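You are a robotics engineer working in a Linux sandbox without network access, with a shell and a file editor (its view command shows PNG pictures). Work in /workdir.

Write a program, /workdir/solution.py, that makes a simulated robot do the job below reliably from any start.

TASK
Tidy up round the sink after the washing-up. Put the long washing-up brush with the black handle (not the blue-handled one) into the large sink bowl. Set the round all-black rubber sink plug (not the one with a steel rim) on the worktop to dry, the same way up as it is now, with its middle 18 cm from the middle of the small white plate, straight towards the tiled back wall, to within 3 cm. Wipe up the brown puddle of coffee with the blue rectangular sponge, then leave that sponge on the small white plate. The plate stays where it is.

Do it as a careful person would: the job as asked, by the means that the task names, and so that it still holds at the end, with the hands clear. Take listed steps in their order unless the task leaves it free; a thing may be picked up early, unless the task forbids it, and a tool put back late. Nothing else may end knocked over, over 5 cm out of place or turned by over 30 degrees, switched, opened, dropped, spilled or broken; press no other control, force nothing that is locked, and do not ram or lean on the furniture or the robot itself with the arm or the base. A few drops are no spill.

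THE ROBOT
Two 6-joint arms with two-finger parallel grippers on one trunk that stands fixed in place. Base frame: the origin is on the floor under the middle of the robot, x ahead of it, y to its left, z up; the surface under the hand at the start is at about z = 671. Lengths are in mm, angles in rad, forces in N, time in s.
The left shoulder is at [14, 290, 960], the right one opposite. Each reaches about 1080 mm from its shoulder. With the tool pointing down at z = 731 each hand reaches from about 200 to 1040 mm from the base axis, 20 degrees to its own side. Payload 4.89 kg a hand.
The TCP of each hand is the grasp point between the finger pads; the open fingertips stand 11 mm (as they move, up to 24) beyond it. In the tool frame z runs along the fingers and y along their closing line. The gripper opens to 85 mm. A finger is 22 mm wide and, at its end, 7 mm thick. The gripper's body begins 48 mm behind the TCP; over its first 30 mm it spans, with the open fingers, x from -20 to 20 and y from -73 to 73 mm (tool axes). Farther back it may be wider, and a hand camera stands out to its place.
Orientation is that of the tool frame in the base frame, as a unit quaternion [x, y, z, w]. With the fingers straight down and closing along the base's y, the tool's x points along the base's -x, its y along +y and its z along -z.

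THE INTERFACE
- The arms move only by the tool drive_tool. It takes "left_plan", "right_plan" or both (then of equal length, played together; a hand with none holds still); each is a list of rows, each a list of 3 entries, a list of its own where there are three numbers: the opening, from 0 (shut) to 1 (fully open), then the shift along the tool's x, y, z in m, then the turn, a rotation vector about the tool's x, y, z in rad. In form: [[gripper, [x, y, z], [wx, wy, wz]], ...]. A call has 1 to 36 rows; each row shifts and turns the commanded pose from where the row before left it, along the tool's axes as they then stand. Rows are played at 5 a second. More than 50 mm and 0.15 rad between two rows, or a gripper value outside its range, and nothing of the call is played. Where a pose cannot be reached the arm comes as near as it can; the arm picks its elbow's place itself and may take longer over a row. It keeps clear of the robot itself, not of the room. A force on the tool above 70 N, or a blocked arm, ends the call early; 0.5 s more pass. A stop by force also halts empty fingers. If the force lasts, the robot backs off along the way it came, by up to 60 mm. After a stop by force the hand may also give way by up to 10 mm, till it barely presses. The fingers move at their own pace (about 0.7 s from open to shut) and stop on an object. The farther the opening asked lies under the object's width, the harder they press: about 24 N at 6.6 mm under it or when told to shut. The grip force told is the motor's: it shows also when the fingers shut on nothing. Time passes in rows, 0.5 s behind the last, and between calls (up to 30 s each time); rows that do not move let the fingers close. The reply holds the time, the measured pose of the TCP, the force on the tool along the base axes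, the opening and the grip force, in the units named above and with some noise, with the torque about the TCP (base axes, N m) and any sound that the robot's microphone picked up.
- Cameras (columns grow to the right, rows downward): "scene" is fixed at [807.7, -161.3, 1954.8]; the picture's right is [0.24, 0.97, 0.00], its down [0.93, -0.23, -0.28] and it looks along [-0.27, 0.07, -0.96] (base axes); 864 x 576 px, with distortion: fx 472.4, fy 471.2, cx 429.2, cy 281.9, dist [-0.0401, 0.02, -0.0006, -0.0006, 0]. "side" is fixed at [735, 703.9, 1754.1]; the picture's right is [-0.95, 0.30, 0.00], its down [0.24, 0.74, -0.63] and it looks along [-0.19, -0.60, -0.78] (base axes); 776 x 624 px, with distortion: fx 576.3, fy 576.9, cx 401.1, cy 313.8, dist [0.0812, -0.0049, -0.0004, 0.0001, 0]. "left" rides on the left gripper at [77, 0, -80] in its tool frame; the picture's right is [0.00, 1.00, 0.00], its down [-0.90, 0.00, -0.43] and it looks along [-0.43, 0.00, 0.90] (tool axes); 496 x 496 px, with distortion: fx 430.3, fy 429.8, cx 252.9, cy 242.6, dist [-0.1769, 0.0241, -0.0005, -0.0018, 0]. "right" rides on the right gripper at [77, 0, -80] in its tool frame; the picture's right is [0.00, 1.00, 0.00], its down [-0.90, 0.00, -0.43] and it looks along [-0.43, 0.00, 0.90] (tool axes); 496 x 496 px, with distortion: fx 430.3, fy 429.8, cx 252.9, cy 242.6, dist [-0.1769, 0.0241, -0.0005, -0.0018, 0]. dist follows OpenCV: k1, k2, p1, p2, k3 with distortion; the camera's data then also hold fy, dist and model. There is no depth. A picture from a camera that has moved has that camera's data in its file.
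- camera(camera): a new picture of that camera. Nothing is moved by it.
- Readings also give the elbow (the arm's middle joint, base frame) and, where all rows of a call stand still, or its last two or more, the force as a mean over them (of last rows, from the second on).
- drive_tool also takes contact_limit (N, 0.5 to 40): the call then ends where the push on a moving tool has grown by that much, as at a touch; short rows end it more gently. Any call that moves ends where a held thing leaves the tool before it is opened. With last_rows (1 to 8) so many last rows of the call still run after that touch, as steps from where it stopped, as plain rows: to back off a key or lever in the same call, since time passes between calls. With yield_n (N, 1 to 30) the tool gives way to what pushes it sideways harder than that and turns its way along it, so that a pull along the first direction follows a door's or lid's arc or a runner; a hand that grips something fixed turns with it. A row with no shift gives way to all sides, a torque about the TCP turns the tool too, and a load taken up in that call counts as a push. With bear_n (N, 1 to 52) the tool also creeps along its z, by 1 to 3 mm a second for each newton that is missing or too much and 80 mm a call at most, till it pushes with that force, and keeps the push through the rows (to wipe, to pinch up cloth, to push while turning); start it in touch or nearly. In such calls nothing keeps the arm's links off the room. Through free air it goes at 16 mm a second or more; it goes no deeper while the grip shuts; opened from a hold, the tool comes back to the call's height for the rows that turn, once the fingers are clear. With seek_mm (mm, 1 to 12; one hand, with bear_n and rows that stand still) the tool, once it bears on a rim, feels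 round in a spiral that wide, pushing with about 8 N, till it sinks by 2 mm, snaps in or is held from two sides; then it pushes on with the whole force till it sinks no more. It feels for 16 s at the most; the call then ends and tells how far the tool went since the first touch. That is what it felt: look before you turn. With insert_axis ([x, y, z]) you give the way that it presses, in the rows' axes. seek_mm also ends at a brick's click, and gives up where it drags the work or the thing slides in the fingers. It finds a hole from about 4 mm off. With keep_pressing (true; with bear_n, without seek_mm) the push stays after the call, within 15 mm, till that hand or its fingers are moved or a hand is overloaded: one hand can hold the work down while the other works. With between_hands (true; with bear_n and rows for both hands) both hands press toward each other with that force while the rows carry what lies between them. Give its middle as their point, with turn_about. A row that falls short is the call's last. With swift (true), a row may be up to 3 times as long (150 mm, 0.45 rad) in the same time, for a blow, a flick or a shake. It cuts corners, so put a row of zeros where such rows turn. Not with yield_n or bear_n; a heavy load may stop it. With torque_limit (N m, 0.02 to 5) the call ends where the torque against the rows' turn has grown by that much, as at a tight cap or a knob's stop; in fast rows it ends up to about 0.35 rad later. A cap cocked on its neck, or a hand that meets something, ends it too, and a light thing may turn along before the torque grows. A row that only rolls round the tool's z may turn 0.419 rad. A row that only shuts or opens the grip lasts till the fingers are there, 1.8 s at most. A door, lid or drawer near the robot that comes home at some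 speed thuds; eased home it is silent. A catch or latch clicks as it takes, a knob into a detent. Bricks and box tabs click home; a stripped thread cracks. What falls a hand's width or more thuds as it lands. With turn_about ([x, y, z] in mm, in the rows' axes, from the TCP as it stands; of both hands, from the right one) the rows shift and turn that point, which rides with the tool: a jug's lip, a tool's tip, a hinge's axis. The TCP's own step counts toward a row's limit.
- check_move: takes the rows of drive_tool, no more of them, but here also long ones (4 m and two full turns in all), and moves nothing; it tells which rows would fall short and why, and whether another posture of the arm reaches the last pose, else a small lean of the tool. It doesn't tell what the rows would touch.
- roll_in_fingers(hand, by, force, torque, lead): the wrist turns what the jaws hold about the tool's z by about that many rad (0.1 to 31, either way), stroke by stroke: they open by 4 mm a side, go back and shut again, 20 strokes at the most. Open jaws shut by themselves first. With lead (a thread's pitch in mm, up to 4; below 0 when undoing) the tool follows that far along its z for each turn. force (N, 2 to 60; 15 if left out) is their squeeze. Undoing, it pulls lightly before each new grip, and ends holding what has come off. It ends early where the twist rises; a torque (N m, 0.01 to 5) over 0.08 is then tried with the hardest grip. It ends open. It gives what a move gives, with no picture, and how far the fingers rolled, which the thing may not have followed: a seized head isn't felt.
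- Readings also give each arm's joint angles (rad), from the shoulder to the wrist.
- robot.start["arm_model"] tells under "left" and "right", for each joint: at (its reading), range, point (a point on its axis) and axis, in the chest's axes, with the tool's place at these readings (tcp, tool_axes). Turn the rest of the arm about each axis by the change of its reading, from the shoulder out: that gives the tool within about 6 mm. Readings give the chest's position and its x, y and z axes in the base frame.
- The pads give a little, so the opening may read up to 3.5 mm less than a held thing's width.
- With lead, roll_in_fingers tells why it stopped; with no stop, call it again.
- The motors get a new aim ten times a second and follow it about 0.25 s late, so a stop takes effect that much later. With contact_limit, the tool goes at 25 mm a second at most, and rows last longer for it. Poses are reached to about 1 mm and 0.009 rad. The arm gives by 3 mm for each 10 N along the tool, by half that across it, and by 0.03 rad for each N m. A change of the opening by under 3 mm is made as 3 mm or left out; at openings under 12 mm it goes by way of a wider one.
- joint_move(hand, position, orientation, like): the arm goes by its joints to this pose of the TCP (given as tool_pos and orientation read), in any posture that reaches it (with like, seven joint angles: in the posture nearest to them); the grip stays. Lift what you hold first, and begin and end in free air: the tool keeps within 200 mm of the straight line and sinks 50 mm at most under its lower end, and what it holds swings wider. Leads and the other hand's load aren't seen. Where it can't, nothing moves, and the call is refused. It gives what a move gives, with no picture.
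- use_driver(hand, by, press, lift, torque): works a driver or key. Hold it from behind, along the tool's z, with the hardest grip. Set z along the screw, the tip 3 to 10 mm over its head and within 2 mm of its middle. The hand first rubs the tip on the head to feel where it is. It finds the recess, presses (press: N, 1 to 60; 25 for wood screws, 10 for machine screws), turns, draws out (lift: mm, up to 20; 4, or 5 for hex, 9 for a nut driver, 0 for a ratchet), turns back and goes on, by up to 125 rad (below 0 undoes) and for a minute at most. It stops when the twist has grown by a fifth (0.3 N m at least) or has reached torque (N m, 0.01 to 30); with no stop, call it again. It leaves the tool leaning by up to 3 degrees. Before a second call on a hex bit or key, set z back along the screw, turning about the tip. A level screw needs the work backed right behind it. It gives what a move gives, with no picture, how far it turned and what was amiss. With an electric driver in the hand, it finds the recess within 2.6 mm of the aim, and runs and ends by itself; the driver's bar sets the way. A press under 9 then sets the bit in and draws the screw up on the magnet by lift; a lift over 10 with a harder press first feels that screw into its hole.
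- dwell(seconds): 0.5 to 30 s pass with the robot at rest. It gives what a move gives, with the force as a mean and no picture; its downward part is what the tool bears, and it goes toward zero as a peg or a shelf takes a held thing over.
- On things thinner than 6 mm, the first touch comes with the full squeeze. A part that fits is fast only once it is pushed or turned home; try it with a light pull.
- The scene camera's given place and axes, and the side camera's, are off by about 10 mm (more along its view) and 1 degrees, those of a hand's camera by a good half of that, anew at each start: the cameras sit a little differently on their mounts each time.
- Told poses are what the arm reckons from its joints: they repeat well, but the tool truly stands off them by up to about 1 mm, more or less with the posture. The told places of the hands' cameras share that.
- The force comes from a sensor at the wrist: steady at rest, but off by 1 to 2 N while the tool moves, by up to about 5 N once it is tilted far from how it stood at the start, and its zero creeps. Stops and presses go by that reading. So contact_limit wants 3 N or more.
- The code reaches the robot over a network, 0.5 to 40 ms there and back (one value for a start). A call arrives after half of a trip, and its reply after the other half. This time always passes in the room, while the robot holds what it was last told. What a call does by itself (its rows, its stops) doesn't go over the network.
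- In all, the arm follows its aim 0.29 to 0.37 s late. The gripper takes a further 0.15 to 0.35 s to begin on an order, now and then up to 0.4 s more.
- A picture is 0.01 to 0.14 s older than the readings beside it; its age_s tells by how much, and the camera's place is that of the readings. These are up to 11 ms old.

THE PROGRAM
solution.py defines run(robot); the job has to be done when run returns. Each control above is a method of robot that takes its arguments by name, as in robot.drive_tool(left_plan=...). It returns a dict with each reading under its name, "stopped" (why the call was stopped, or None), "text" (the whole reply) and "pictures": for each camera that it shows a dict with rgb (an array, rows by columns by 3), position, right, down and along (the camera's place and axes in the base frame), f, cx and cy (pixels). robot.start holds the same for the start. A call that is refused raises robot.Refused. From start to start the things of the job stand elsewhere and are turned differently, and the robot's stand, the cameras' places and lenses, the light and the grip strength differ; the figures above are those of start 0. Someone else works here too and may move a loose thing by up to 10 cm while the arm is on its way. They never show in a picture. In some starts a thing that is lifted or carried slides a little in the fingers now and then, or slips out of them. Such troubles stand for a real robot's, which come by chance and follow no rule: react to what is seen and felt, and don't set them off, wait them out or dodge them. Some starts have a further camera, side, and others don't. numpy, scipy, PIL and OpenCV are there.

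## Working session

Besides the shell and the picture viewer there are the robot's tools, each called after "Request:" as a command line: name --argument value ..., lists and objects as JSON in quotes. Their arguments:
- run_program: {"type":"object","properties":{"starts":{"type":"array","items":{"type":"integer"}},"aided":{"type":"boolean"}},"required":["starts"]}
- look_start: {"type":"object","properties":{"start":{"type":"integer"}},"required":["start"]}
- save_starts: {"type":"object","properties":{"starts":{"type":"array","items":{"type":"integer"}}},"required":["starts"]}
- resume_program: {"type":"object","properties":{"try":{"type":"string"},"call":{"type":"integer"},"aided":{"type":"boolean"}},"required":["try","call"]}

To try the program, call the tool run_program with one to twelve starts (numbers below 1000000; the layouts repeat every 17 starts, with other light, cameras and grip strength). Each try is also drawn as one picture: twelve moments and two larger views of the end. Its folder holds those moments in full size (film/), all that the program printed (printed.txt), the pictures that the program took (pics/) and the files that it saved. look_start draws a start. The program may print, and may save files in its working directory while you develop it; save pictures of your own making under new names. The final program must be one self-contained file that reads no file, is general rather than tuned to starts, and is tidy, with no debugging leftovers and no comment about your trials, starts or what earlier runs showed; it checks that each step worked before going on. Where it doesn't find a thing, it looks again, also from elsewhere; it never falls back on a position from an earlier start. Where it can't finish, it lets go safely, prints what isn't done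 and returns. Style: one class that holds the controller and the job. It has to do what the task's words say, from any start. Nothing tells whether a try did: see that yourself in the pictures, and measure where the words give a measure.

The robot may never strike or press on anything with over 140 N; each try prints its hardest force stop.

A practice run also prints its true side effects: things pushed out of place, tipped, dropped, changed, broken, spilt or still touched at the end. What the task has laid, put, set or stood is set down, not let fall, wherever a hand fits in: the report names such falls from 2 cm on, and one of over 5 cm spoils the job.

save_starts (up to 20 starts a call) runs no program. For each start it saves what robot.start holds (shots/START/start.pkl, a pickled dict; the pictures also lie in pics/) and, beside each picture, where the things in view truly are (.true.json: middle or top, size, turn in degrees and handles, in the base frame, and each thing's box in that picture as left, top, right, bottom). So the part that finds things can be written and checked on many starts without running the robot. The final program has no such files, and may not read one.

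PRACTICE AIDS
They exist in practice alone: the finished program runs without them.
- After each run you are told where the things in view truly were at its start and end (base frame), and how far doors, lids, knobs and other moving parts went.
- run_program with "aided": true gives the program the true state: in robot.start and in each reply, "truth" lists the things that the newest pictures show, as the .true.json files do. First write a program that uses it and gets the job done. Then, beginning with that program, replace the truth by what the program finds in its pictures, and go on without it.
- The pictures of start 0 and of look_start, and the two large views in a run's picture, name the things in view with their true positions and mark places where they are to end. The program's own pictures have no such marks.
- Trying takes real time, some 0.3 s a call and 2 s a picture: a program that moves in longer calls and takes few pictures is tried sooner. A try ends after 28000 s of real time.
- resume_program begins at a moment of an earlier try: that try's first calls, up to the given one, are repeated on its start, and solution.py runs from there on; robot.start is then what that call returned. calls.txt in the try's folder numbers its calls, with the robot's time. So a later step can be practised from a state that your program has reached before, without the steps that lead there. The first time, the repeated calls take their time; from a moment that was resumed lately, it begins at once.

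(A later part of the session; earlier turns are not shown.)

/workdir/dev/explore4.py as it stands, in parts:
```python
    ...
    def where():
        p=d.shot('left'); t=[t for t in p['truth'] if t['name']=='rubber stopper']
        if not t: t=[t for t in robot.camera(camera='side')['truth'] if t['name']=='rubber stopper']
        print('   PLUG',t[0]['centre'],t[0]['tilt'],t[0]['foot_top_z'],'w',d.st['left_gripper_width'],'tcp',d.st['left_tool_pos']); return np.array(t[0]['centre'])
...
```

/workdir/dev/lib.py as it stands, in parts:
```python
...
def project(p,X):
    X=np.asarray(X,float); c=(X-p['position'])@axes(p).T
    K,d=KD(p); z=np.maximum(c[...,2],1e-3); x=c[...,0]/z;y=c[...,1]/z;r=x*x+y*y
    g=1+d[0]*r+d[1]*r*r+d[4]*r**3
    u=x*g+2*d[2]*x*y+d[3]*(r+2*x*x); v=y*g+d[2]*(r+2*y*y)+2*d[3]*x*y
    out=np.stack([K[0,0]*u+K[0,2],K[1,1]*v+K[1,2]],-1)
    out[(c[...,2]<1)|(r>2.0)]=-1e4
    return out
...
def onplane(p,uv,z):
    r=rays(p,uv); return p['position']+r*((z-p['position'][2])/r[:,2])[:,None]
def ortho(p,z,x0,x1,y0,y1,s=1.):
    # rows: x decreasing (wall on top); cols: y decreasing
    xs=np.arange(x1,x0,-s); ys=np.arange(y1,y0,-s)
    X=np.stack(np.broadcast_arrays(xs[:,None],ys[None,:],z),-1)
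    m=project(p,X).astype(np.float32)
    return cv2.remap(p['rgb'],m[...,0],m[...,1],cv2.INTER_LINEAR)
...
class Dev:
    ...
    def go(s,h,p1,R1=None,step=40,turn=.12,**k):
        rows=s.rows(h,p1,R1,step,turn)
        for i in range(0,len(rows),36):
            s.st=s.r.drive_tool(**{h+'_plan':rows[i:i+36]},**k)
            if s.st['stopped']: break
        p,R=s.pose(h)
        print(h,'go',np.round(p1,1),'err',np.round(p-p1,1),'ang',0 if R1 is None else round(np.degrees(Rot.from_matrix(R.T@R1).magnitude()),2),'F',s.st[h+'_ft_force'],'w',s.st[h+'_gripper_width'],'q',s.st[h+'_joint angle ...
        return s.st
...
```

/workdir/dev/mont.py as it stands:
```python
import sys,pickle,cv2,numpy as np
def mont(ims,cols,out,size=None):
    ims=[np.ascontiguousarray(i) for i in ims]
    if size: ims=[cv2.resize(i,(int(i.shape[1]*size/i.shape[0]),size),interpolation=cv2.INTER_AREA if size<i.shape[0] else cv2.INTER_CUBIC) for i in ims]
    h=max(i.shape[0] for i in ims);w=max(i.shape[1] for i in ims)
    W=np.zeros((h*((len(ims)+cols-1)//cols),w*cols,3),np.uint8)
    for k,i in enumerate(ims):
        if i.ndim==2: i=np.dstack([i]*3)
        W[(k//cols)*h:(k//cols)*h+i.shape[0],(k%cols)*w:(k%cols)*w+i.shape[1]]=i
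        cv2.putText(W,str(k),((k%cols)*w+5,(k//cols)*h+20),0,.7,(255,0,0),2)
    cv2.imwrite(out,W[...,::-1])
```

Request:
resume_program --try "004_start0" --call 77 --aided true

```text
start 0: the program ran to its end; ended at 230 s after 111 calls; force stops 0; side effects: none; picture: runs/005_start0/film.png
truly, at the start (base frame, mm): dish brush middle [883.0, -188.0, 937.0], turned -90.0 degrees; large sink bowl top [550.0, -316.0, 667.0], turned -90.0 degrees; rubber stopper middle [895.0, -389.0, 924.0], turned -90.0 degrees; left worktop top [550.0, 320.0, 910.0], turned -90.0 degrees; blue sponge middle [380.0, 0.0, 923.0]; side plate top [451.0, 221.0, 916.0], turned -90.0 degrees; side plate middle [451.0, 221.0, 920.0], turned -90.0 degrees; tap spout middle [765.0, -542.0, 1259.0], turned to 0.0 degrees (shut -42.0, open 42.0); lid middle [814.0, -36.0, 1039.0], turned -50.0 degrees
truly, at the end (base frame, mm): dish brush middle [563.0, -313.0, 691.0], turned 85.0 degrees; large sink bowl top [550.0, -316.0, 667.0], turned -90.0 degrees; rubber stopper middle [666.0, 46.0, 924.0], turned -9.0 degrees; left worktop top [550.0, 320.0, 910.0], turned -90.0 degrees; blue sponge middle [380.0, 0.0, 923.0]; side plate top [451.0, 221.0, 916.0], turned -90.0 degrees; side plate middle [451.0, 221.0, 920.0], turned -90.0 degrees; lid middle [814.0, -36.0, 1038.0], turned -50.0 degrees; rinse aid bottle middle [814.0, -36.0, 976.0], turned -50.0 degrees; brush dish middle [872.0, -69.0, 922.0], turned -90.0 degrees; tap spout middle [765.0, -542.0, 1259.0], turned to 0.0 degrees (shut -42.0, open 42.0); pan brush middle [924.0, -120.0, 922.0], turned -89.0 degrees; straw brush middle [907.0, -176.0, 913.0], turned -87.0 degrees; second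 drawer middle [563.0, 282.0, 627.0], slid to 0.0 (shut 0.0, open 477.0)
truly, parts that move: tap spout turns from -42 (shut) to 42 (open) degrees: 0 at the start, 0 to 0 on the way, 0 at the end; tap lever turns from 0 (shut) to 28 (open) degrees: 0 at the start, 0 to 0 on the way, 0 at the end; tap heat control turns from 0 (shut) to 60 (open) degrees: 0 at the start, 0 to 0 on the way, 0 at the end; second drawer slides from 0 (shut) to 477 (open) mm: 0 at the start, 0 to 0 on the way, 0 at the end
 0.46 F [-1.3, -1.6, 0.8] w 31.1 q [0.323, 0.323, 0.0, 1.826, 2.527, 1.491, -1.763] stop None t 203.3 pics []
left go [633.   63.5 932. ] err [-2.3  1.3  7.3] ang 0.16 F [-1.0, -1.3, 1.6] w 31.1 q [0.33, 0.374, 0.0, 1.82, 2.569, 1.501, -1.751] stop stopped in row 10 (left hand): the force on the tool changed by as much as was asked; the commanded pose now lies on the row's line, as far along as the tool got t 205.9 pics []
LEAN 22 touch [-2.3  1.3  7.3]
left go [629.4  65.5 943. ] err [ 0.1 -0.3  0.2] ang 0.23 F [-1.3, -1.3, 0.7] w 31.1 q [0.33, 0.365, 0.0, 1.82, 2.564, 1.503, -1.751] stop None t 206.8 pics []
left jaws 0 -> 13.7 23.3 [-1.8, -0.5, 2.8] [0.06, -0.26, 0.11]
   PLUG [667.0, 45.0, 925.0] 2 [909.0, 940.0] w 13.7 tcp [629.6, 65.4, 944.5]
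left go [629.4  65.5 973. ] err [-0.1 -0.  -1.9] ang 0.16 F [-1.0, -1.7, -0.5] w 13.7 q [0.33, 0.328, 0.0, 1.787, 2.491, 1.503, -1.751] stop None t 209.6 pics []
   PLUG [666.0, 45.0, 951.0] 3 [934.0, 967.0] w 13.7 tcp [629.3, 65.5, 971.1]
left go [579.4 115.5 973. ] err [ 0.1 -0.1  0.2] ang 0.39 F [-1.1, -1.4, -0.5] w 12.8 q [0.264, 0.175, 0.0, 1.983, 2.527, 1.47, -1.81] stop None t 210.7 pics []
left go [629.4  65.5 973. ] err [-0.8  0.5 -0.7] ang 0.39 F [-0.7, -1.2, -0.2] w 12.8 q [0.33, 0.325, 0.0, 1.787, 2.485, 1.503, -1.751] stop None t 211.7 pics []
left go [579.4 115.5 973. ] err [0.6 0.2 0.7] ang 0.26 F [-1.2, -1.6, -0.3] w 12.8 q [0.264, 0.175, 0.0, 1.983, 2.529, 1.47, -1.812] stop None t 212.8 pics []
left go [629.4  65.5 973. ] err [-0.2 -0.1 -1.2] ang 0.4 F [-1.2, -0.9, -0.1] w 12.8 q [0.328, 0.326, 0.0, 1.789, 2.491, 1.496, -1.759] stop None t 213.9 pics []
   PLUG [666.0, 44.0, 951.0] 4 [933.0, 969.0] w 12.8 tcp [629.2, 65.4, 971.8]
   PLUG [667.0, 45.0, 951.0] 4 [933.0, 969.0] w 12.8 tcp [629.6, 65.5, 972.4]
left go [629.4  65.5 938. ] err [-0.   0.1  9. ] ang 0.23 F [-1.2, -1.6, 0.9] w 12.8 q [0.33, 0.358, 0.0, 1.822, 2.562, 1.501, -1.749] stop stopped in row 12 (left hand): the force on the tool changed by as much as was asked; the commanded pose now lies on the row's line, as far along as the tool got t 227.3 pics []
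   PLUG [667.0, 45.0, 926.0] 4 [908.0, 943.0] w 12.8 tcp [629.4, 65.6, 947.0]
left jaws 28 -> 28.1 0.1 [-1.2, -1.5, 1.0] [0.2, -0.12, 0.11]
   PLUG [666.0, 46.0, 924.0] 0 [910.0, 938.0] w 28.1 tcp [629.5, 65.6, 947.0]
left go [ 603.5   80.6 1021.2] err [ 0.1 -0.2  0. ] ang 0.08 F [-1.2, -1.2, 0.2] w 28.1 q [0.318, 0.204, 0.0, 1.808, 2.389, 1.496, -1.759] stop None t 229.9 pics []
```

```bash
cd /workdir; grep -E "PLUG|LEAN" runs/005_start0/printed.txt | cut -c1-100; python3 - <<'E'
import sys; sys.path.insert(0,'dev')
from mont import *
S=pickle.load(open('runs/005_start0/shots.pkl','rb'))
L=[p['rgb'] for p in S]
mont([L[i] for i in (3,10,17,24,31)],5,'dev/z.png',330)
E
```

```text
   PLUG [670.0, 37.0, 924.0] 0 [910.0, 938.0] w 85.1 tcp [620.2, 58.9, 1100.0]
LEAN 0 touch [ 0.3  0.  15.1]
   PLUG [670.0, 38.0, 925.0] 1 [909.0, 940.0] w 13.7 tcp [638.2, 55.0, 950.1]
   PLUG [669.0, 39.0, 948.0] 5 [929.0, 967.0] w 12.8 tcp [638.3, 56.0, 975.9]
   PLUG [669.0, 38.0, 950.0] 5 [931.0, 969.0] w 12.8 tcp [637.9, 55.6, 978.5]
   PLUG [669.0, 39.0, 949.0] 6 [930.0, 969.0] w 12.8 tcp [638.0, 55.6, 978.0]
   PLUG [670.0, 39.0, 927.0] 6 [907.0, 946.0] w 12.8 tcp [638.8, 55.5, 955.0]
   PLUG [669.0, 40.0, 924.0] 0 [910.0, 938.0] w 28.1 tcp [638.8, 55.5, 955.0]
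   PLUG [669.0, 40.0, 924.0] 0 [910.0, 938.0] w 28.1 tcp [638.5, 55.8, 1035.2]
LEAN 12 touch [-1.2  0.6 11. ]
   PLUG [668.0, 40.0, 924.0] 1 [909.0, 940.0] w 14.0 tcp [634.7, 60.2, 945.9]
   PLUG [671.0, 40.0, 948.0] 5 [929.0, 966.0] w 13.7 tcp [636.1, 58.6, 971.7]
   PLUG [671.0, 40.0, 950.0] 5 [931.0, 968.0] w 13.7 tcp [635.9, 59.0, 973.9]
   PLUG [671.0, 40.0, 949.0] 5 [931.0, 968.0] w 13.7 tcp [635.9, 59.1, 973.7]
   PLUG [671.0, 40.0, 926.0] 5 [907.0, 945.0] w 13.7 tcp [636.4, 58.9, 950.2]
   PLUG [669.0, 41.0, 924.0] 0 [910.0, 938.0] w 27.5 tcp [636.5, 58.9, 950.2]
   PLUG [669.0, 41.0, 924.0] 0 [910.0, 938.0] w 27.5 tcp [621.5, 67.8, 1028.7]
LEAN 22 touch [-2.   1.2  7.3]
   PLUG [668.0, 42.0, 925.0] 2 [909.0, 941.0] w 18.0 tcp [634.0, 61.5, 943.0]
   PLUG [670.0, 40.0, 943.0] 11 [919.0, 968.0] w 14.4 tcp [634.7, 60.2, 967.1]
   PLUG [668.0, 42.0, 938.0] 23 [902.0, 973.0] w 15.7 tcp [634.9, 60.7, 970.5]
   PLUG [668.0, 42.0, 937.0] 22 [903.0, 972.0] w 15.7 tcp [634.9, 60.8, 970.1]
   PLUG [668.0, 42.0, 933.0] 22 [899.0, 967.0] w 15.7 tcp [635.0, 60.6, 965.2]
   PLUG [666.0, 43.0, 930.0] 16 [900.0, 961.0] w 27.5 tcp [635.0, 60.6, 965.3]
   PLUG [662.0, 46.0, 924.0] 0 [910.0, 938.0] w 27.5 tcp [608.4, 75.9, 1039.5]
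LEAN 32 touch [-3.6  2.7  8.6]
   PLUG [664.0, 45.0, 925.0] 0 [911.0, 939.0] w 14.4 tcp [625.3, 67.4, 941.5]
   PLUG [664.0, 45.0, 955.0] 0 [941.0, 970.0] w 14.4 tcp [625.3, 67.5, 971.7]
   PLUG [664.0, 46.0, 955.0] 0 [941.0, 970.0] w 14.0 tcp [626.1, 67.7, 971.5]
   PLUG [664.0, 45.0, 955.0] 1 [941.0, 970.0] w 14.0 tcp [626.0, 67.4, 971.4]
   PLUG [665.0, 45.0, 924.0] 1 [909.0, 939.0] w 14.0 tcp [626.3, 67.2, 940.1]
   PLUG [665.0, 45.0, 924.0] 0 [910.0, 938.0] w 28.1 tcp [626.3, 67.2, 940.2]
   PLUG [665.0, 45.0, 924.0] 0 [910.0, 938.0] w 28.1 tcp [589.5, 88.6, 1007.7]
LEAN 22 touch [-2.3  1.3  7.3]
   PLUG [667.0, 45.0, 925.0] 2 [909.0, 940.0] w 13.7 tcp [629.6, 65.4, 944.5]
   PLUG [666.0, 45.0, 951.0] 3 [934.0, 967.0] w 13.7 tcp [629.3, 65.5, 971.1]
   PLUG [666.0, 44.0, 951.0] 4 [933.0, 969.0] w 12.8 tcp [629.2, 65.4, 971.8]
   PLUG [667.0, 45.0, 951.0] 4 [933.0, 969.0] w 12.8 tcp [629.6, 65.5, 972.4]
   PLUG [667.0, 45.0, 926.0] 4 [908.0, 943.0] w 12.8 tcp [629.4, 65.6, 947.0]
   PLUG [666.0, 46.0, 924.0] 0 [910.0, 938.0] w 28.1 tcp [629.5, 65.6, 947.0]
```

View /workdir/dev/z.png

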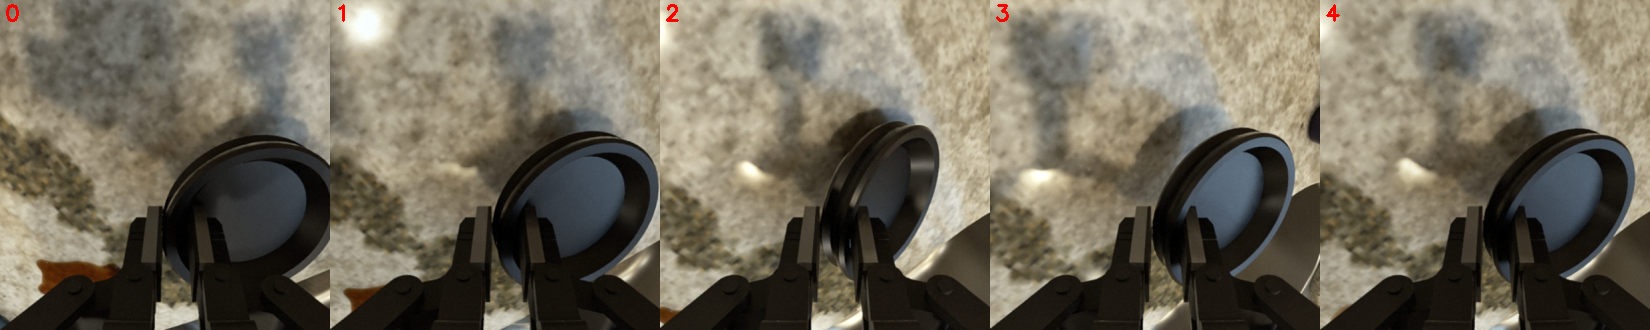

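```bash
cd /workdir; python3 - <<'E'
import sys; sys.path.insert(0,'dev')
from calib import *
from mont import *
from scipy.ndimage import map_coordinates,gaussian_filter
C=pickle.load(open('dev/C0.pkl','rb'))
# bright rim line: radius per angle for several heights
ang=np.radians(np.arange(0,360,10)); rr=np.arange(170,290,.5)
for z in (874,878,882):
    T=[]
    for p in C:
        X=np.stack([632+np.cos(ang)[:,None]*rr,-313+np.sin(ang)[:,None]*rr,np.full((len(ang),len(rr)),z)],-1)
        uv=project(p,X); g=gaussian_filter(p['rgb'].astype(float).mean(2),.7)
        v=map_coordinates(g,[uv[...,1],uv[...,0]],order=1,cval=np.nan)
        v[(uv[...,1]>310)&((uv[...,0]<105)|(uv[...,0]>385))]=np.nan
        d=v[:,6:]-v[:,:-6]; d[(v[:,:-6]>90)]=0
        ok=~np.isnan(d).any(1); r=np.where(ok,rr[3:-3][np.nan_to_num(d).argmax(1)],np.nan); T.append(r)
    T=np.array(T); med=np.nanmedian(T,0); print(z,np.nanmean(np.minimum(abs(T-med),5)))
    if z==878: M=med; print(med)
P=np.c_[np.cos(ang)*M,np.sin(ang)*M]; P=P[~np.isnan(M)]
def sd(a,P):
    cx,cy,hx,hy,rf,rb=a; Q=P-[cx,cy]; r=np.where(Q[:,0]>0,rb,rf)
    e=np.abs(Q)-np.c_[hx-r,hy-r]; return np.linalg.norm(np.maximum(e,0),axis=1)+np.minimum(e.max(1),0)-r
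s=least_squares(sd,[0,0,220,210,100,150],args=(P,),loss='soft_l1'); print(s.x.round(1),s.fun.round(0))
def grid(im,x0,x1,y0,y1,s):
    im=im.copy()
    for x in range(int(np.ceil(x0/100))*100,int(x1),100):
        r=int((x1-x)/s); im[r,::3]=(0,255,0); cv2.putText(im,str(x),(0,r),0,.4,(0,255,0))
    for y in range(int(np.ceil(y0/100))*100,int(y1),100):
        c=int((y1-y)/s); im[::3,min(c,im.shape[1]-1)]=(0,255,0); cv2.putText(im,str(y),(c,12),0,.4,(0,255,0))
    return im
S=pickle.load(open('runs/002_start0/shots.pkl','rb')); sc=S[-1] if S[-1]['name']=='scene' else [p for p in S if p['name']=='scene'][0]
d9=pickle.load(open('shots/9/start.pkl','rb'))['pictures']['scene']
b=(250,1000,-1100,750)
mont([grid(ortho(d9,900,*b,1.2),*b,1.2)],1,'dev/z.png')
E
```

```text
874 0.5099337748344371
878 0.8791946308724832
[233.   235.   241.   246.5  248.   246.   240.75 229.5  220.5  217.5
 220.75 231.5  248.   264.   268.5  261.75 249.5     nan 234.   238.
 243.25 262.5  270.5  269.   252.5  235.5  225.   221.25 224.   233.5
 244.25 250.   251.   247.   241.   235.5 ]
882 1.287162162162162
[ -1.2  -2.  232.3 219.2 123.3 167.4] [ 2.  0. -1. -1. -0.  0.  1. -1. -0.  0.  0.  0. -2.  0.  0. -1.  1.  1.
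  1. -5. -1. -0.  2. -1.  0.  0.  0. -1. -1.  1.  1.  0. -2. -2.  1.]<stdin>:17: RuntimeWarning: All-NaN slice encountered
```

View /workdir/dev/z.png

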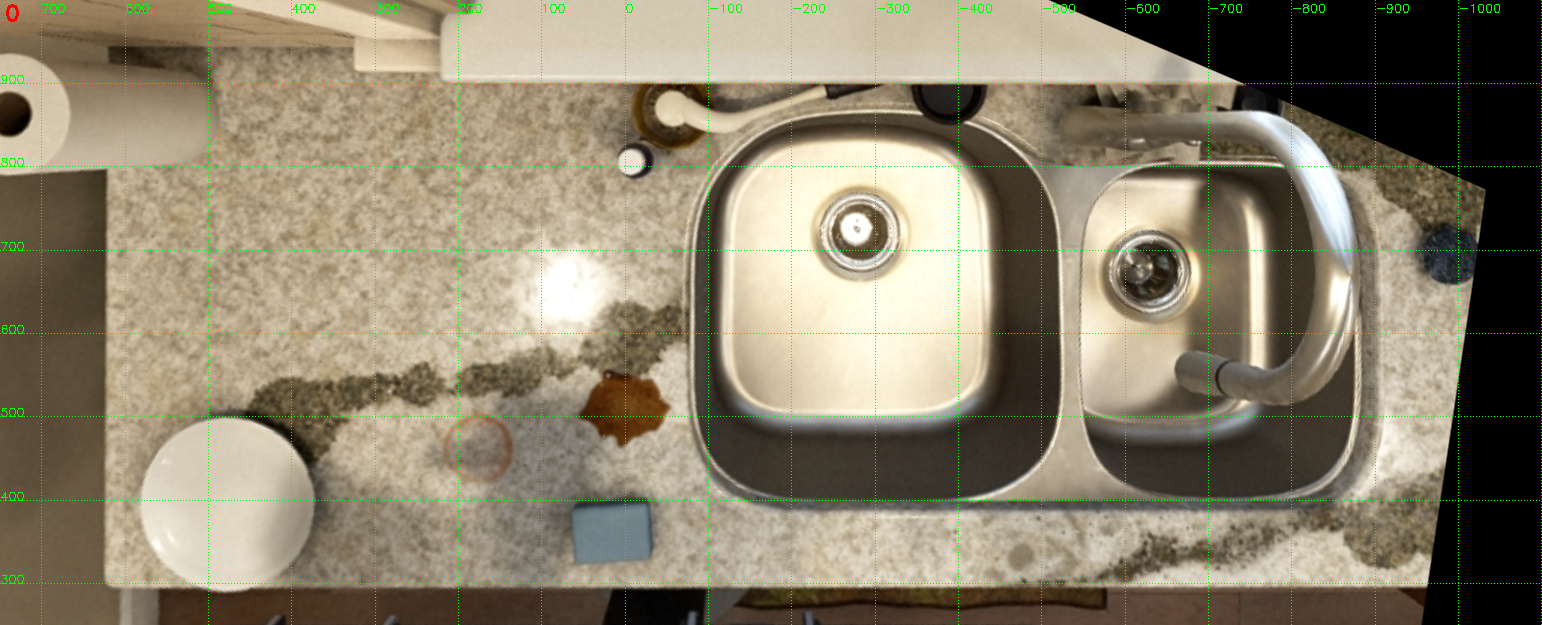

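```bash
cd /workdir; python3 - <<'E'
import sys; sys.path.insert(0,'dev')
from calib import *
p=pickle.load(open('shots/0/start.pkl','rb'))['pictures']['scene']
print(onplane(p,[[618,85],[645,140]],0),onplane(p,[[630,75],[660,135]],100))
E
mkdir -p src; cat > src/a_head.py <<'E'
"""Tidy up round the sink: brush into the large bowl, plug behind the plate, coffee wiped up.

Lengths are in mm and angles in rad. Loose things are found with the hand cameras; the fitted
furniture is modelled relative to the large bowl, which is found in the pictures as well.
"""
import itertools
import math

import cv2
import numpy as np
from scipy.optimize import least_squares
from scipy.spatial.transform import Rotation

UP = np.array([0.0, 0.0, 1.0])
HANDS = ("right", "left")
JOINTS = [0, 1, 3, 4, 5, 6]
FULL_OPENING = 85.0
FINGERTIP = 23.0                      # how far nearly shut fingers stand beyond the TCP
HAND_CAMERA = np.array([77.0, 0.0, -80.0])
MARGIN = 15.0                         # least gap that a planned motion keeps

# Furniture: x runs towards the back wall and y to the left, from the middle of the large bowl.
WORKTOP = 910.0
BOWL_RIM = WORKTOP - 36
BOWL_FLOOR = WORKTOP - 242
BOWL_HALF = np.array([232.0, 219.0])
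BOWL_CORNERS = (123.0, 167.0)         # radii at the front and at the back
FRONT_EDGE, BACK_WALL, LEFT_END, SIDE_WALL = -326.0, 316.0, 915.0, 1060.0
SILL = ((266, -3000, WORKTOP + 198), (900, 530, WORKTOP + 258))
WINDOW_FRAME = ((287, -3000, WORKTOP + 115), (900, 630, 3000))
TAP = [(220, -227, WORKTOP), (220, -227, WORKTOP + 380), (190, -227, WORKTOP + 450),
       (124, -227, WORKTOP + 478), (58, -227, WORKTOP + 450), (28, -227, WORKTOP + 380),
       (10, -227, WORKTOP + 282)]
TALL_THINGS = [((183, 279), 22, 137), ((229, 835), 58, 230)]   # axis, radius, height

PLUG_RADIUS, PLUG_HEIGHT = 43.5, 28.0
PLUG_TO_PLATE = 180.0
PLATE_RADIUS, PLATE_HEIGHT, PLATE_FLOOR = 99.0, 20.0, 6.0
SPONGE_SIZE = (85.0, 60.0, 26.0)
HANDLE_LENGTH = 99.0
BRUSH_GRIP = 62.0                     # from the handle to the balance point on the shaft


def unit(vector):
    vector = np.asarray(vector, float)
    return vector / np.linalg.norm(vector, axis=-1, keepdims=True)


def heading(angle):
    return np.array([math.cos(angle), math.sin(angle), 0.0])


def bearing(vector):
    return math.atan2(vector[1], vector[0])


def wrap(angle):
    return (angle + math.pi) % (2 * math.pi) - math.pi


def turn(angle):
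    return Rotation.from_rotvec(UP * angle).as_matrix()


def at_height(point, z):
    return np.array([point[0], point[1], z], float)


def leaning(towards, lean):
    """The direction of fingers that point down, leaning towards a bearing."""
    return heading(towards) * math.sin(lean) - UP * math.cos(lean)


def tool_frame(yaw, pointing=-UP):
    """Tool axes (columns) with the fingers along `pointing` and the camera facing `yaw`."""
    axis = np.cross(-UP, pointing)
    tilt = Rotation.from_quat([*axis, 1 - pointing[2]]).as_matrix()
    return tilt @ turn(yaw) @ np.diag([-1.0, 1.0, -1.0])


def yaw_of(frame):
    return bearing((frame @ tool_frame(0.0).T).T @ np.zeros(3) + (
        tool_frame(0.0).dot(tool_frame(0.0, frame[:, 2]).T @ -frame[:, 0])))


def bowl_distance(points):
    """Signed distance from the large bowl's rim (furniture axes); negative inside."""
    points = np.asarray(points, float)[..., :2]
    radius = np.where(points[..., 0] > 0, BOWL_CORNERS[1], BOWL_CORNERS[0])
    excess = np.abs(points) - BOWL_HALF + radius[..., None]
    return np.linalg.norm(np.maximum(excess, 0), axis=-1) + np.minimum(excess.max(-1), 0) - radius


def box_distance(points, low, high):
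    excess = np.maximum(np.array(low) - points, points - np.array(high))
    return np.linalg.norm(np.maximum(excess, 0), axis=1) + np.minimum(excess.max(1), 0)


def post_distance(points, axis, radius, top):
    side = np.linalg.norm(points[:, :2] - np.asarray(axis)[:2], axis=1) - radius
    above = points[:, 2] - top
    return np.where((side > 0) & (above > 0), np.hypot(side, above), np.maximum(side, above))


def line_distance(points, start, end):
    start, step = np.asarray(start, float), np.subtract(end, start)
    share = np.clip((points - start) @ step / (step @ step), 0, 1)
    return np.linalg.norm(points - start - share[:, None] * step, axis=1)
E
python3 - <<'E'
s=open('/workdir/src/a_head.py').read()
a=s.index("def yaw_of"); b=s.index("def bowl_distance")
s=s[:a]+'''def yaw_of(frame):
    spin = tool_frame(0.0, frame[:, 2]).T @ frame[:, 0]
    return math.atan2(-spin[1], spin[0])


'''+s[b:]
open('/workdir/src/a_head.py','w').write(s)
exec(s)
for y in(-2,.3,1.5): print(yaw_of(tool_frame(y,leaning(.7,.5))), tool_frame(y,leaning(.7,.5))[:,2],leaning(.7,.5))
E
cat > src/b_image.py <<'E'


# ---------------------------------------------------------------------------- camera geometry

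def camera_axes(picture):
    return np.array([picture["right"], picture["down"], picture["along"]], float)


def lens(picture):
    matrix = np.array([[picture["f"], 0, picture["cx"]],
                       [0, picture.get("fy", picture["f"]), picture["cy"]], [0, 0, 1.0]])
    return matrix, np.array(picture.get("dist", np.zeros(5)), float)


def remounted(picture, mount):
    """The picture with its camera shifted and turned, in the camera's own axes, by `mount`."""
    axes = camera_axes(picture)
    right, down, along = Rotation.from_rotvec(mount[3:]).as_matrix() @ axes
    return dict(picture, position=picture["position"] + mount[:3] @ axes,
                right=right, down=down, along=along)


def project(picture, points):
    """Pixels of base-frame points; points out of the lens's field land far outside the picture."""
    seen = (np.asarray(points, float) - picture["position"]) @ camera_axes(picture).T
    matrix, (k1, k2, p1, p2, k3) = lens(picture)
    depth = np.maximum(seen[..., 2], 1e-3)
    x, y = seen[..., 0] / depth, seen[..., 1] / depth
    r2 = x * x + y * y
    gain = 1 + r2 * (k1 + r2 * (k2 + r2 * k3))
    u = x * gain + 2 * p1 * x * y + p2 * (r2 + 2 * x * x)
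    v = y * gain + p1 * (r2 + 2 * y * y) + 2 * p2 * x * y
    pixels = np.stack([u, v], -1) * matrix.diagonal()[:2] + matrix[:2, 2]
    return np.where((r2 < 1.8)[..., None], pixels, -1e4)


def onto_level(picture, points, z):
    """Where the lines of sight through `points` meet the level z."""
    rays = np.asarray(points, float) - picture["position"]
    return picture["position"] + rays * ((z - picture["position"][2]) / rays[..., 2:])


def sample(picture, points):
    """Colours seen at a grid of base-frame points, and which of them are in view."""
    pixels = project(picture, points).astype(np.float32)
    colours = cv2.remap(picture["rgb"].astype(np.float32), pixels, None, cv2.INTER_LINEAR,
                        borderMode=cv2.BORDER_REPLICATE)
    free = picture.get("free", np.ones(picture["rgb"].shape[:2], np.uint8))
    return colours, cv2.remap(free, pixels, None, cv2.INTER_NEAREST) > 0


def level_grid(centre, reach, step, z):
    """A level square of points; rows run along x and columns along y."""
    offsets = np.arange(-reach, reach + step / 2, step)
    return np.stack(np.broadcast_arrays(centre[0] + offsets[:, None], centre[1] + offsets, z), -1)


def blur(image, sigma):
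    return cv2.GaussianBlur(np.asarray(image, np.float32), (0, 0), sigma)


def shrink(mask, size):
    return cv2.erode(mask.astype(np.uint8), np.ones((size, size), np.uint8)) > 0


def log_grey(colours):
    return np.log(colours.mean(-1) + 12)


def finger_mask(picture, opening):
    """1 where the hand's own fingers leave a hand camera's view free."""
    height, width = picture["rgb"].shape[:2]
    free = np.ones((height, width), np.uint8)
    half = opening / 2 - 2
    tip = 13 + (FINGERTIP - 10) * math.sqrt(max(0.0, 1 - (opening / FULL_OPENING) ** 2))
    pad = itertools.product((-13, 13), (half, half + 13), (tip, -18))
    links = itertools.product((-20, 20), (half, 75), (tip - 43, -50))
    camera = dict(picture, position=HAND_CAMERA, right=(0, 1, 0), down=(-0.902, 0, -0.431),
                  along=(-0.431, 0, 0.902), dist=np.zeros(5))
    for part in (np.array(list(pad)), np.array(list(links))):
        for side in (1, -1):
            seen = (part * (1, side, 1) - HAND_CAMERA) @ camera_axes(camera).T
            plane = seen[:, :2] / seen[:, 2:]
            plane /= 1 + 0.12 * np.minimum((plane ** 2).sum(1, keepdims=True), 1)
            pixels = plane * picture["f"] + (picture["cx"], picture["cy"])
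            cv2.fillConvexPoly(free, cv2.convexHull(pixels.astype(np.int32)), 0)
    return cv2.erode(free, np.ones((31, 31), np.uint8))
E
cat > src/d_motion.py <<'E'


class SinkTidier:
    """The controller of both arms and the job."""

    def __init__(self, robot):
        self.robot = robot
        self.reading = robot.start
        self.models = {hand: self.arm_model(hand) for hand in HANDS}
        self.opening = {hand: min(self.width(hand), FULL_OPENING) for hand in HANDS}
        self.load = dict.fromkeys(HANDS)           # balls round what a hand holds, in tool axes
        self.mount = {hand: np.zeros(6) for hand in HANDS}
        self.bowl, self.wall_bearing = None, 0.0
        self.plate = None
        self.seen = {}                             # where each thing was last seen or let go

    # ------------------------------------------------------------------------ state

    def pose(self, hand):
        return (np.array(self.reading[hand + "_tool_pos"], float),
                Rotation.from_quat(self.reading[hand + "_orientation"]).as_matrix())

    def joints(self, hand):
        return np.array(self.reading[hand + "_joint angles"], float)[JOINTS]

    def width(self, hand):
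        return float(self.reading[hand + "_gripper_width"])

    def place(self, x, y, z=WORKTOP):
        """A point of the furniture in the base frame."""
        return at_height(self.bowl + turn(self.wall_bearing) @ (x, y, 0), z)

    def local(self, points):
        """Base-frame points in the furniture's axes."""
        return (np.asarray(points, float) - self.bowl) @ turn(self.wall_bearing)

    def in_bowl(self, points, inset=0.0):
        return bowl_distance(self.local(points)) < -inset

    def on_worktop(self, points, inset=0.0):
        local = self.local(points)
        return ((bowl_distance(local) > inset)
                & (local[..., 0] > FRONT_EDGE + inset) & (local[..., 0] < BACK_WALL - inset)
                & (local[..., 1] > -BOWL_HALF[1]) & (local[..., 1] < LEFT_END - inset))

    def support(self, point):
        """Height of the furniture under a point."""
        return BOWL_FLOOR if self.in_bowl(point, 20) else WORKTOP

    # ------------------------------------------------------------------------ kinematics

    def arm_model(self, hand):
        told = self.robot.start["arm_model"][hand]
        origin = np.array(self.robot.start["chest position"], float)
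        chest = np.array(self.robot.start["chest axes"], float)
        return {"at": np.array(told["at"])[JOINTS], "range": np.array(told["range"])[JOINTS],
                "points": origin + np.array(told["point"])[JOINTS] @ chest,
                "axes": unit(np.array(told["axis"])[JOINTS] @ chest),
                "tcp": origin + np.array(told["tcp"]) @ chest,
                "frame": Rotation.from_matrix((np.array(told["tool_axes"]) @ chest).T).as_matrix()}

    def forward(self, hand, joints):
        """The tool's pose, and each joint's point and axis."""
        model = self.models[hand]
        turns = Rotation.from_rotvec(model["axes"] * (joints - model["at"])[:, None]).as_matrix()
        rotation, shift, points, axes = np.eye(3), np.zeros(3), [], []
        for point, axis, joint_turn in zip(model["points"], model["axes"], turns):
            points.append(rotation @ point + shift)
            axes.append(rotation @ axis)
            rotation = rotation @ joint_turn
            shift = points[-1] - rotation @ point
        return (rotation @ model["tcp"] + shift, rotation @ model["frame"],
                np.array(points), np.array(axes))

    def inverse(self, hand, position, frame, joints):
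        """Joint angles near `joints` that give a pose well inside the arm's range, or None."""
        low, high = self.models[hand]["range"].T + np.array([[0.2], [-0.2]])
        for _ in range(25):
            tcp, now, points, axes = self.forward(hand, joints)
            error = np.r_[(position - tcp) / 300, Rotation.from_matrix(frame @ now.T).as_rotvec()]
            if np.linalg.norm(error) < 2e-3:
                return joints if abs(math.sin(joints[4])) > 0.35 else None
            jacobian = np.r_[np.cross(axes, tcp - points).T / 300, axes.T]
            step = jacobian.T @ np.linalg.solve(jacobian @ jacobian.T + 1e-3 * np.eye(6), error)
            joints = np.clip(joints + step * min(1, 0.5 / np.abs(step).max()), low, high)
        return None

    def balls(self, hand, joints, opening):
        """Balls (x, y, z, radius) that enclose the arm from the elbow on."""
        tcp, frame, (_, _, elbow, wrist1, wrist2, wrist3), _ = self.forward(hand, joints)
        pointing = frame[:, 2]
        links = [(elbow, wrist1, 12), (wrist1 - 25 * unit(wrist2 - wrist1), wrist2, 5),
                 (wrist2 - 25 * unit(wrist3 - wrist2), wrist3, 5),
                 (wrist3 - 25 * pointing, tcp - 105 * pointing, 6)]
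        arm = np.vstack([np.linspace(start, end, count) for start, end, count in links])
        tool = [(85, 0, -95, 30)]
        for side in (1, -1):                       # the fingers may come closer than the margin
            tool += [(0, side * (opening / 4 + 32), -62, 20), (0, side * (opening / 2 + 14), -25, 8),
                     (0, side * (opening / 2 + 4), 5, -5)]
        tool = np.array(tool, float)
        if self.load[hand] is not None:
            tool = np.vstack([tool, self.load[hand]])
        return np.vstack([np.c_[arm, np.full(len(arm), 45.0)],
                          np.c_[tcp + tool[:, :3] @ frame.T, tool[:, 3]]])

    def gap(self, hand, joints, opening):
        """Least distance from the arm to the furniture, tall things and the other arm."""
        balls = self.balls(hand, joints, opening)
        points = self.local(balls[:, :3])
        above = points[:, 2] - WORKTOP
        inside = -bowl_distance(points) - 4 + 0.06 * np.minimum(above, 0)
        slab = np.where((inside > 0) & (above > 0), np.hypot(inside, above),
                        np.maximum(inside, above))
        distances = [slab, points[:, 2] - BOWL_FLOOR, BACK_WALL - points[:, 0],
                     SIDE_WALL - points[:, 1], box_distance(points, *SILL),
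                     box_distance(points, *WINDOW_FRAME)]
        distances += [line_distance(points, a, b) - 25 for a, b in zip(TAP, TAP[1:])]
        distances += [post_distance(points, axis, radius + 5, WORKTOP + height)
                      for axis, radius, height in TALL_THINGS]
        if self.plate is not None:
            distances.append(post_distance(balls[:, :3], self.plate, PLATE_RADIUS,
                                           WORKTOP + PLATE_FLOOR))
        other = HANDS[1 - HANDS.index(hand)]
        others = self.balls(other, self.joints(other), self.opening[other])
        distances.append((np.linalg.norm(balls[:, None, :3] - others[:, :3], axis=2)
                          - others[:, 3]).min(1) - 30)
        return float((np.min(distances, axis=0) - balls[:, 3]).min())

    def reach_bearing(self, hand, position):
        return bearing(position - self.models[hand]["points"][0])

    def room(self, hand, poses, opening):
        """Least gap over a series of poses; -inf where one is out of reach."""
        model = self.models[hand]
        joints, least = model["at"].copy(), math.inf
        pan = self.reach_bearing(hand, poses[0][0]) - self.reach_bearing(hand, model["tcp"])
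        joints[0] += pan * model["axes"][0, 2]
        for position, frame in poses:
            joints = self.inverse(hand, position, frame, joints)
            if joints is None:
                return -math.inf
            least = min(least, self.gap(hand, joints, opening))
        return least

    def choose(self, hand, options, opening, wanted=30.0):
        """Of several series of poses, in order of preference, the first with room to spare,
        else the roomiest that keeps the margin, else None."""
        best, best_room = None, MARGIN
        for poses in options:
            room = self.room(hand, poses, opening)
            if room >= wanted:
                return poses
            if room > best_room + 1:
                best, best_room = poses, room
        return best

    # ------------------------------------------------------------------------ motion

    def line(self, hand, start, end, step):
        """Poses along a straight line, turning the way that keeps the wrist in its range."""
        yaws = []
        for position, frame in (start, end):
            ahead = self.reach_bearing(hand, position)
            yaws.append(ahead + wrap(yaw_of(frame) - ahead))
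        swing = abs(yaws[1] - yaws[0]) + np.linalg.norm(end[1][:, 2] - start[1][:, 2])
        count = max(1, math.ceil(max(np.linalg.norm(end[0] - start[0]) / step, swing / 0.12)))
        return [(start[0] + share * (end[0] - start[0]),
                 tool_frame(yaws[0] + share * (yaws[1] - yaws[0]),
                            unit(start[1][:, 2] + share * (end[1][:, 2] - start[1][:, 2]))))
                for share in np.arange(1, count + 1) / count]

    def play(self, hand, poses, **options):
        """Drive through poses; gives the reason of a stop, or None."""
        for first in range(0, len(poses), 36):
            position, frame = self.pose(hand)
            rows = []
            for next_position, next_frame in poses[first:first + 36]:
                rows.append([self.opening[hand] / FULL_OPENING,
                             (frame.T @ (next_position - position) / 1000).tolist(),
                             Rotation.from_matrix(frame.T @ next_frame).as_rotvec().tolist()])
                position, frame = next_position, next_frame
            self.reading = self.robot.drive_tool(**{hand + "_plan": rows}, **options)
            if self.reading["stopped"]:
                return self.reading["stopped"]
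        return None

    def slide(self, hand, position, frame=None, step=25.0, **options):
        """A short straight move whose room has been checked by the caller."""
        start = self.pose(hand)
        end = (np.asarray(position, float), start[1] if frame is None else frame)
        return self.play(hand, self.line(hand, start, end, step), **options)

    def settle(self, hand, position, frame):
        """Take out what is left between the hand and a pose it should stand at."""
        if np.linalg.norm(self.pose(hand)[0] - position) > 1.2:
            self.slide(hand, position, frame)

    def route(self, hand, position, frame, step):
        """A free way to a pose: straight if there is one, else over a point in between."""
        start, end = self.pose(hand), (position, frame)
        middle = (start[0] + position) / 2
        top = max(start[0][2], position[2])
        front = at_height(self.place(-190, self.local(middle)[1]), max(top, WORKTOP + 150))
        detours = [[], [(at_height(start[0], top + 30), start[1]), (at_height(position, top + 30), frame)],
                   [(front, frame)], [(front, start[1])], [(middle + 120 * UP, frame)],
                   [(at_height(self.place(-190, self.local(start[0])[1]), front[2]), start[1]),
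                    (at_height(self.place(-190, self.local(position)[1]), front[2]), frame)]]
        joints, opening = self.joints(hand), self.opening[hand]
        wanted = min(2 * MARGIN, self.gap(hand, joints, opening) - 2, self.room(hand, [end], opening) - 2)
        best, best_room = None, min(wanted, MARGIN / 2) - 1
        for detour in detours:
            stops = [start] + detour + [end]
            poses = [pose for a, b in zip(stops, stops[1:]) for pose in self.line(hand, a, b, step)]
            room = self.room(hand, poses, opening)
            if room >= wanted and room > -math.inf:
                return poses
            if room > best_room:
                best, best_room = poses, room
        return best

    def travel(self, hand, position, frame, step=40.0):
        """Go to a pose through free air; False if the hand didn't get there."""
        poses = self.route(hand, position, frame, step)
        if poses is None or self.play(hand, poses):
            return False
        return np.linalg.norm(self.pose(hand)[0] - position) < 8

    def set_jaws(self, hand, opening):
        if abs(opening - self.opening[hand]) > 1:
            self.opening[hand] = opening
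            row = [opening / FULL_OPENING, [0, 0, 0], [0, 0, 0]]
            self.reading = self.robot.drive_tool(**{hand + "_plan": [row]})

    def park(self, hand):
        """Draw a hand back, high and near its own shoulder."""
        spot = (390.0, -300.0, WORKTOP + 300) if hand == "right" else (350.0, 430.0, WORKTOP + 330)
        if np.linalg.norm(self.pose(hand)[0] - spot) > 20:
            self.travel(hand, np.array(spot), tool_frame(0.0))
E
```

```text
[[-497.83877595 1126.32100349    0.        ]
 [-172.71355936 1141.75929595    0.        ]] [[-471.25329466 1136.62255665  100.        ]
 [-130.98255338 1152.01810882  100.        ]]
-1.9999999999999998 [ 0.36668488  0.30885441 -0.87758256] [ 0.36668488  0.30885441 -0.87758256]
0.3 [ 0.36668488  0.30885441 -0.87758256] [ 0.36668488  0.30885441 -0.87758256]
1.4999999999999998 [ 0.36668488  0.30885441 -0.87758256] [ 0.36668488  0.30885441 -0.87758256]
```

```bash
cd /workdir; sed -i 's/FRONT_EDGE, BACK_WALL, LEFT_END, SIDE_WALL = -326.0, 316.0, 915.0, 1060.0/FRONT_EDGE, BACK_WALL, LEFT_END = -326.0, 316.0, 915.0/' src/a_head.py
python3 - <<'E'
s=open('/workdir/src/d_motion.py').read()
s=s.replace("""                     SIDE_WALL - points[:, 1], box_distance(points, *SILL),
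                     box_distance(points, *WINDOW_FRAME)]""","""                     box_distance(points, *SILL), box_distance(points, *WINDOW_FRAME)]""")
open('/workdir/src/d_motion.py','w').write(s)
E
cat > src/c1_room.py <<'E'


# ---------------------------------------------------------------------------- seeing the room

def fit_mount(pictures, centre):
    """How a hand camera sits on its mount, and the worktop's height, from the stone's grain
    as several pictures show it round `centre`. None if the grain can't be matched."""
    grid = level_grid(centre, 170, 1.0, WORKTOP)
    maps = []
    for picture in pictures:
        colours, seen = sample(picture, grid)
        grey = log_grey(colours)
        maps.append((blur(grey, 1.0) - blur(grey, 6.0), shrink(seen, 9)))
    pairs = []
    for (i, (first, first_seen)), (j, (second, second_seen)) in itertools.combinations(enumerate(maps), 2):
        points = []
        for row, column in itertools.product(range(40, 301, 20), repeat=2):
            patch = np.s_[row - 15:row + 16, column - 15:column + 16]
            window = np.s_[row - 40:row + 41, column - 40:column + 41]
            if not (first_seen[patch].all() and second_seen[patch].all()):
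                continue
            match = cv2.matchTemplate(second[window], first[patch], cv2.TM_CCOEFF_NORMED)
            peak, score = best_cell(match)
            if score > 0.6:
                points.append([grid[row, column], grid[row, column] + np.r_[peak - 25, 0]])
        if len(points) >= 8:
            pairs.append((i, j, np.array(points)))
    if len(pairs) < 3:
        return None

    def mismatch(guess):
        landed = []
        for i, j, points in pairs:
            ends = []
            for picture, target in ((pictures[i], points[:, 0]), (pictures[j], points[:, 1])):
                moved = remounted(picture, guess[:6])
                rays = (target - picture["position"]) @ camera_axes(picture).T @ camera_axes(moved)
                ends.append(onto_level(moved, moved["position"] + rays, WORKTOP + guess[6]))
            landed.append((ends[0] - ends[1])[:, :2].ravel())
        return np.concatenate(landed + [guess * (0.1, 0.1, 0.1, 50, 50, 50, 0.1)])

    guess = np.zeros(7)
    for loss, scale in (("soft_l1", 1.0), ("cauchy", 0.5)):
        fit = least_squares(mismatch, guess, loss=loss, f_scale=scale, x_scale=[1] * 3 + [0.003] * 3 + [1])
        guess = fit.x
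    return (guess[:6], WORKTOP + guess[6]) if np.median(np.abs(fit.fun)) < 0.8 else None


def best_cell(scores):
    """Row and column of the highest score, to a fraction of a cell, and that score."""
    cell = np.array(np.unravel_index(np.argmax(scores), scores.shape))
    peak = cell.astype(float)
    for axis, step in enumerate(np.eye(2, dtype=int)):
        if 0 < cell[axis] < scores.shape[axis] - 1:
            before, here, after = (scores[tuple(cell + k * step)] for k in (-1, 0, 1))
            peak[axis] += 0.5 * (before - after) / min(before - 2 * here + after, -1e-9)
    return peak, float(scores[tuple(cell)])


def bowl_scores(picture, centre, reach, step, angle=0.0):
    """For each place round `centre`, how well the bowl's bright rim and dark wall fit there."""
    size = 260 // step * step
    colours, seen = sample(picture, level_grid(centre, reach + size, step, BOWL_RIM))
    slope = np.dstack(np.gradient(blur(log_grey(colours), 1.0), step))
    slope *= (shrink(seen, 5) / (np.linalg.norm(slope, axis=2) + 0.02))[..., None]
    distance = bowl_distance(level_grid((0, 0), size, step, 0) @ turn(angle))
    weight = np.exp(-0.5 * (distance / step) ** 2)
    outward = np.dstack(np.gradient(distance, step)) * (weight / weight.sum())[..., None]
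    return cv2.matchTemplate(slope.astype(np.float32), outward.astype(np.float32), cv2.TM_CCORR)


def rough_bowl(pictures):
    """The large bowl's middle to a few cm, by the vote of cameras that aren't yet calibrated."""
    centre, reach, step = np.array([630.0, -250.0]), 300, 5
    votes = 0.0
    for picture in pictures:
        scores = np.maximum(bowl_scores(picture, centre, reach, step), 0) ** 2
        votes = votes + blur(cv2.dilate(scores, np.ones((5, 5))), 2.0)
    peak, score = best_cell(votes)
    return at_height(centre - reach + peak * step, 0) if score > 0.04 else None


def fine_bowl(pictures, near):
    """The large bowl's middle and the bearing of the back wall, from calibrated pictures."""
    reach, step = 60, 2
    angles = np.radians(np.arange(-6, 6.1, 1.0))
    fits = [best_cell(sum(bowl_scores(picture, near, reach, step, angle) for picture in pictures))
            for angle in angles]
    index, score = best_cell(np.array([[fit[1] for fit in fits]]))
    if score < 0.2 * len(pictures):
        return None
    peak = fits[round(index[1])][0]
    return at_height(near[:2] - reach + peak * step, 0), float(np.interp(index[1], range(len(angles)), angles))
E
cat > dev/load.py <<'E'
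import glob,pickle,json,sys,time
sys.path.insert(0,'/workdir/dev')
from mont import mont
import cv2, numpy as np
for f in sorted(glob.glob('/workdir/src/[abc]*.py')): exec(compile(open(f).read(),f,'exec'))
def start(s):
    d=pickle.load(open(f'/workdir/shots/{s}/start.pkl','rb')); T={}
    for f in glob.glob(f'/workdir/shots/{s}/pics/*.true.json'):
        for t in json.load(open(f))['things']: T[t['name']+('_top' if 'top' in t else '')]=t
    for h in HANDS: d['pictures'][h]['free']=finger_mask(d['pictures'][h],85)
    return d,T
E
python3 - <<'E'
exec(open('dev/load.py').read())
for s in range(17):
    d,T=start(s); tr=np.array(T['large sink bowl_top']['top'][:2])+[81,1]
    t=time.time(); b=rough_bowl(d['pictures'].values()); t=time.time()-t
    o=[]
    for n,p in d['pictures'].items():
        pk,sc=best_cell(bowl_scores(p,(630,-250),300,5)); o.append(f"{n} {(np.array([630,-250])-300+pk*5-tr).round()} {sc:.2f}")
    print(s,(b[:2]-tr).round(),round(t,2),o)
C=pickle.load(open('dev/C0.pkl','rb'))
for p in C: p['free']=finger_mask(p,85)
for i in (0,9,12,13): print(fine_bowl([C[i]],np.array([640,-300,0.])))
S=pickle.load(open('runs/004_start0/shots.pkl','rb')); R=[p for p in S if p['name']=='right']
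def ov(p,w): 
    im=p['rgb'].copy(); c,_=cv2.findContours(finger_mask(p,w),0,1); cv2.drawContours(im,c,-1,(0,255,0)); return im
mont([ov(C[0],85),ov(R[0],45),ov(R[4],36),ov(R[6],12),ov(start(5)[0]['pictures']['left'],85)],5,'dev/z.png',330)
E
```

```text
0 [-2.  2.] 0.06 ['scene [2. 0.] 0.60', 'right [ -3. -10.] 0.45', 'left [187.  71.] 0.08', 'side [-4. 25.] 0.40']
1 [-18.  -8.] 0.06 ['scene [-25.  -1.] 0.55', 'right [ -4. -13.] 0.28', 'left [-234.  129.] 0.05', 'side [-11. -30.] 0.31']
2 [-3. -5.] 0.05 ['scene [-18. -23.] 0.36', 'right [ 4. -1.] 0.20', 'left [108. 125.] 0.05', 'side [ 4. -1.] 0.38']
3 [-6. -7.] 0.06 ['scene [-13.   5.] 0.37', 'right [12.  4.] 0.20', 'left [-121.  110.] 0.06', 'side [  1. -24.] 0.35']
4 [-9.  7.] 0.04 ['scene [-16.   7.] 0.44', 'right [ 0. -3.] 0.23', 'left [ 47. 126.] 0.07', 'side [-2. 10.] 0.31']
5 [-1. -7.] 0.05 ['scene [10. -4.] 0.41', 'right [5. 9.] 0.21', 'left [-241.  141.] 0.07', 'side [-12. -15.] 0.37']
6 [-9. 19.] 0.05 ['scene [-6. 22.] 0.50', 'right [-5. -4.] 0.13', 'left [-215.  239.] 0.06', 'side [-16. -22.] 0.40']
7 [ -8. -13.] 0.05 ['scene [-24. -10.] 0.35', 'right [-7. -1.] 0.35', 'left [194.  52.] 0.09', 'side [ 12. -25.] 0.40']
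8 [5. 4.] 0.04 ['scene [14.  5.] 0.52', 'right [8. 6.] 0.37', 'left [-241.  141.] 0.07', 'side [-22.  -8.] 0.42']
9 [-1.  7.] 0.05 ['scene [-4. 10.] 0.55', 'right [-1.  2.] 0.34', 'left [-58. 264.] 0.07', 'side [3. 1.] 0.42']
10 [0. 2.] 0.05 ['scene [-6.  3.] 0.48', 'right [-1. -8.] 0.23', 'left [-204.  231.] 0.06', 'side [ 9. 12.] 0.37']
11 [7. 1.] 0.05 ['scene [9. 5.] 0.43', 'right [-7.  1.] 0.22', 'left [-115.  110.] 0.06', 'side [ 6. -7.] 0.36']
12 [ 1. -7.] 0.04 ['scene [  7. -22.] 0.42', 'right [-5.  3.] 0.34', 'left [-232.  130.] 0.06', 'side [ 4. -1.] 0.40']
13 [10. 15.] 0.04 ['scene [ 1. 16.] 0.54', 'right [1. 0.] 0.31', 'left [-266.  315.] 0.05', 'side [25. 18.] 0.48']
14 [ -2. -11.] 0.04 ['scene [-16. -13.] 0.51', 'right [7. 6.] 0.31', 'left [-257.  330.] 0.05', 'side [  8. -15.] 0.50']
15 [4. 8.] 0.06 ['scene [15.  2.] 0.39', 'right [-3. -0.] 0.38', 'left [-214.  231.] 0.06', 'side [ 5. 16.] 0.34']
16 [-3.  6.] 0.06 ['scene [-2.  6.] 0.43', 'right [-0.  9.] 0.36', 'left [-150.  265.] 0.02', 'side [-7.  5.] 0.53']
(array([ 630.82562876, -316.1880912 ,    0.        ]), 0.015092170046726186)
(array([ 633.33558303, -315.19430172,    0.        ]), -0.004686996420006823)
(array([ 631.67158991, -314.1464818 ,    0.        ]), 0.0009703502790403162)
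(array([ 632.53821218, -316.47834533,    0.        ]), 0.00388759407625532)
```

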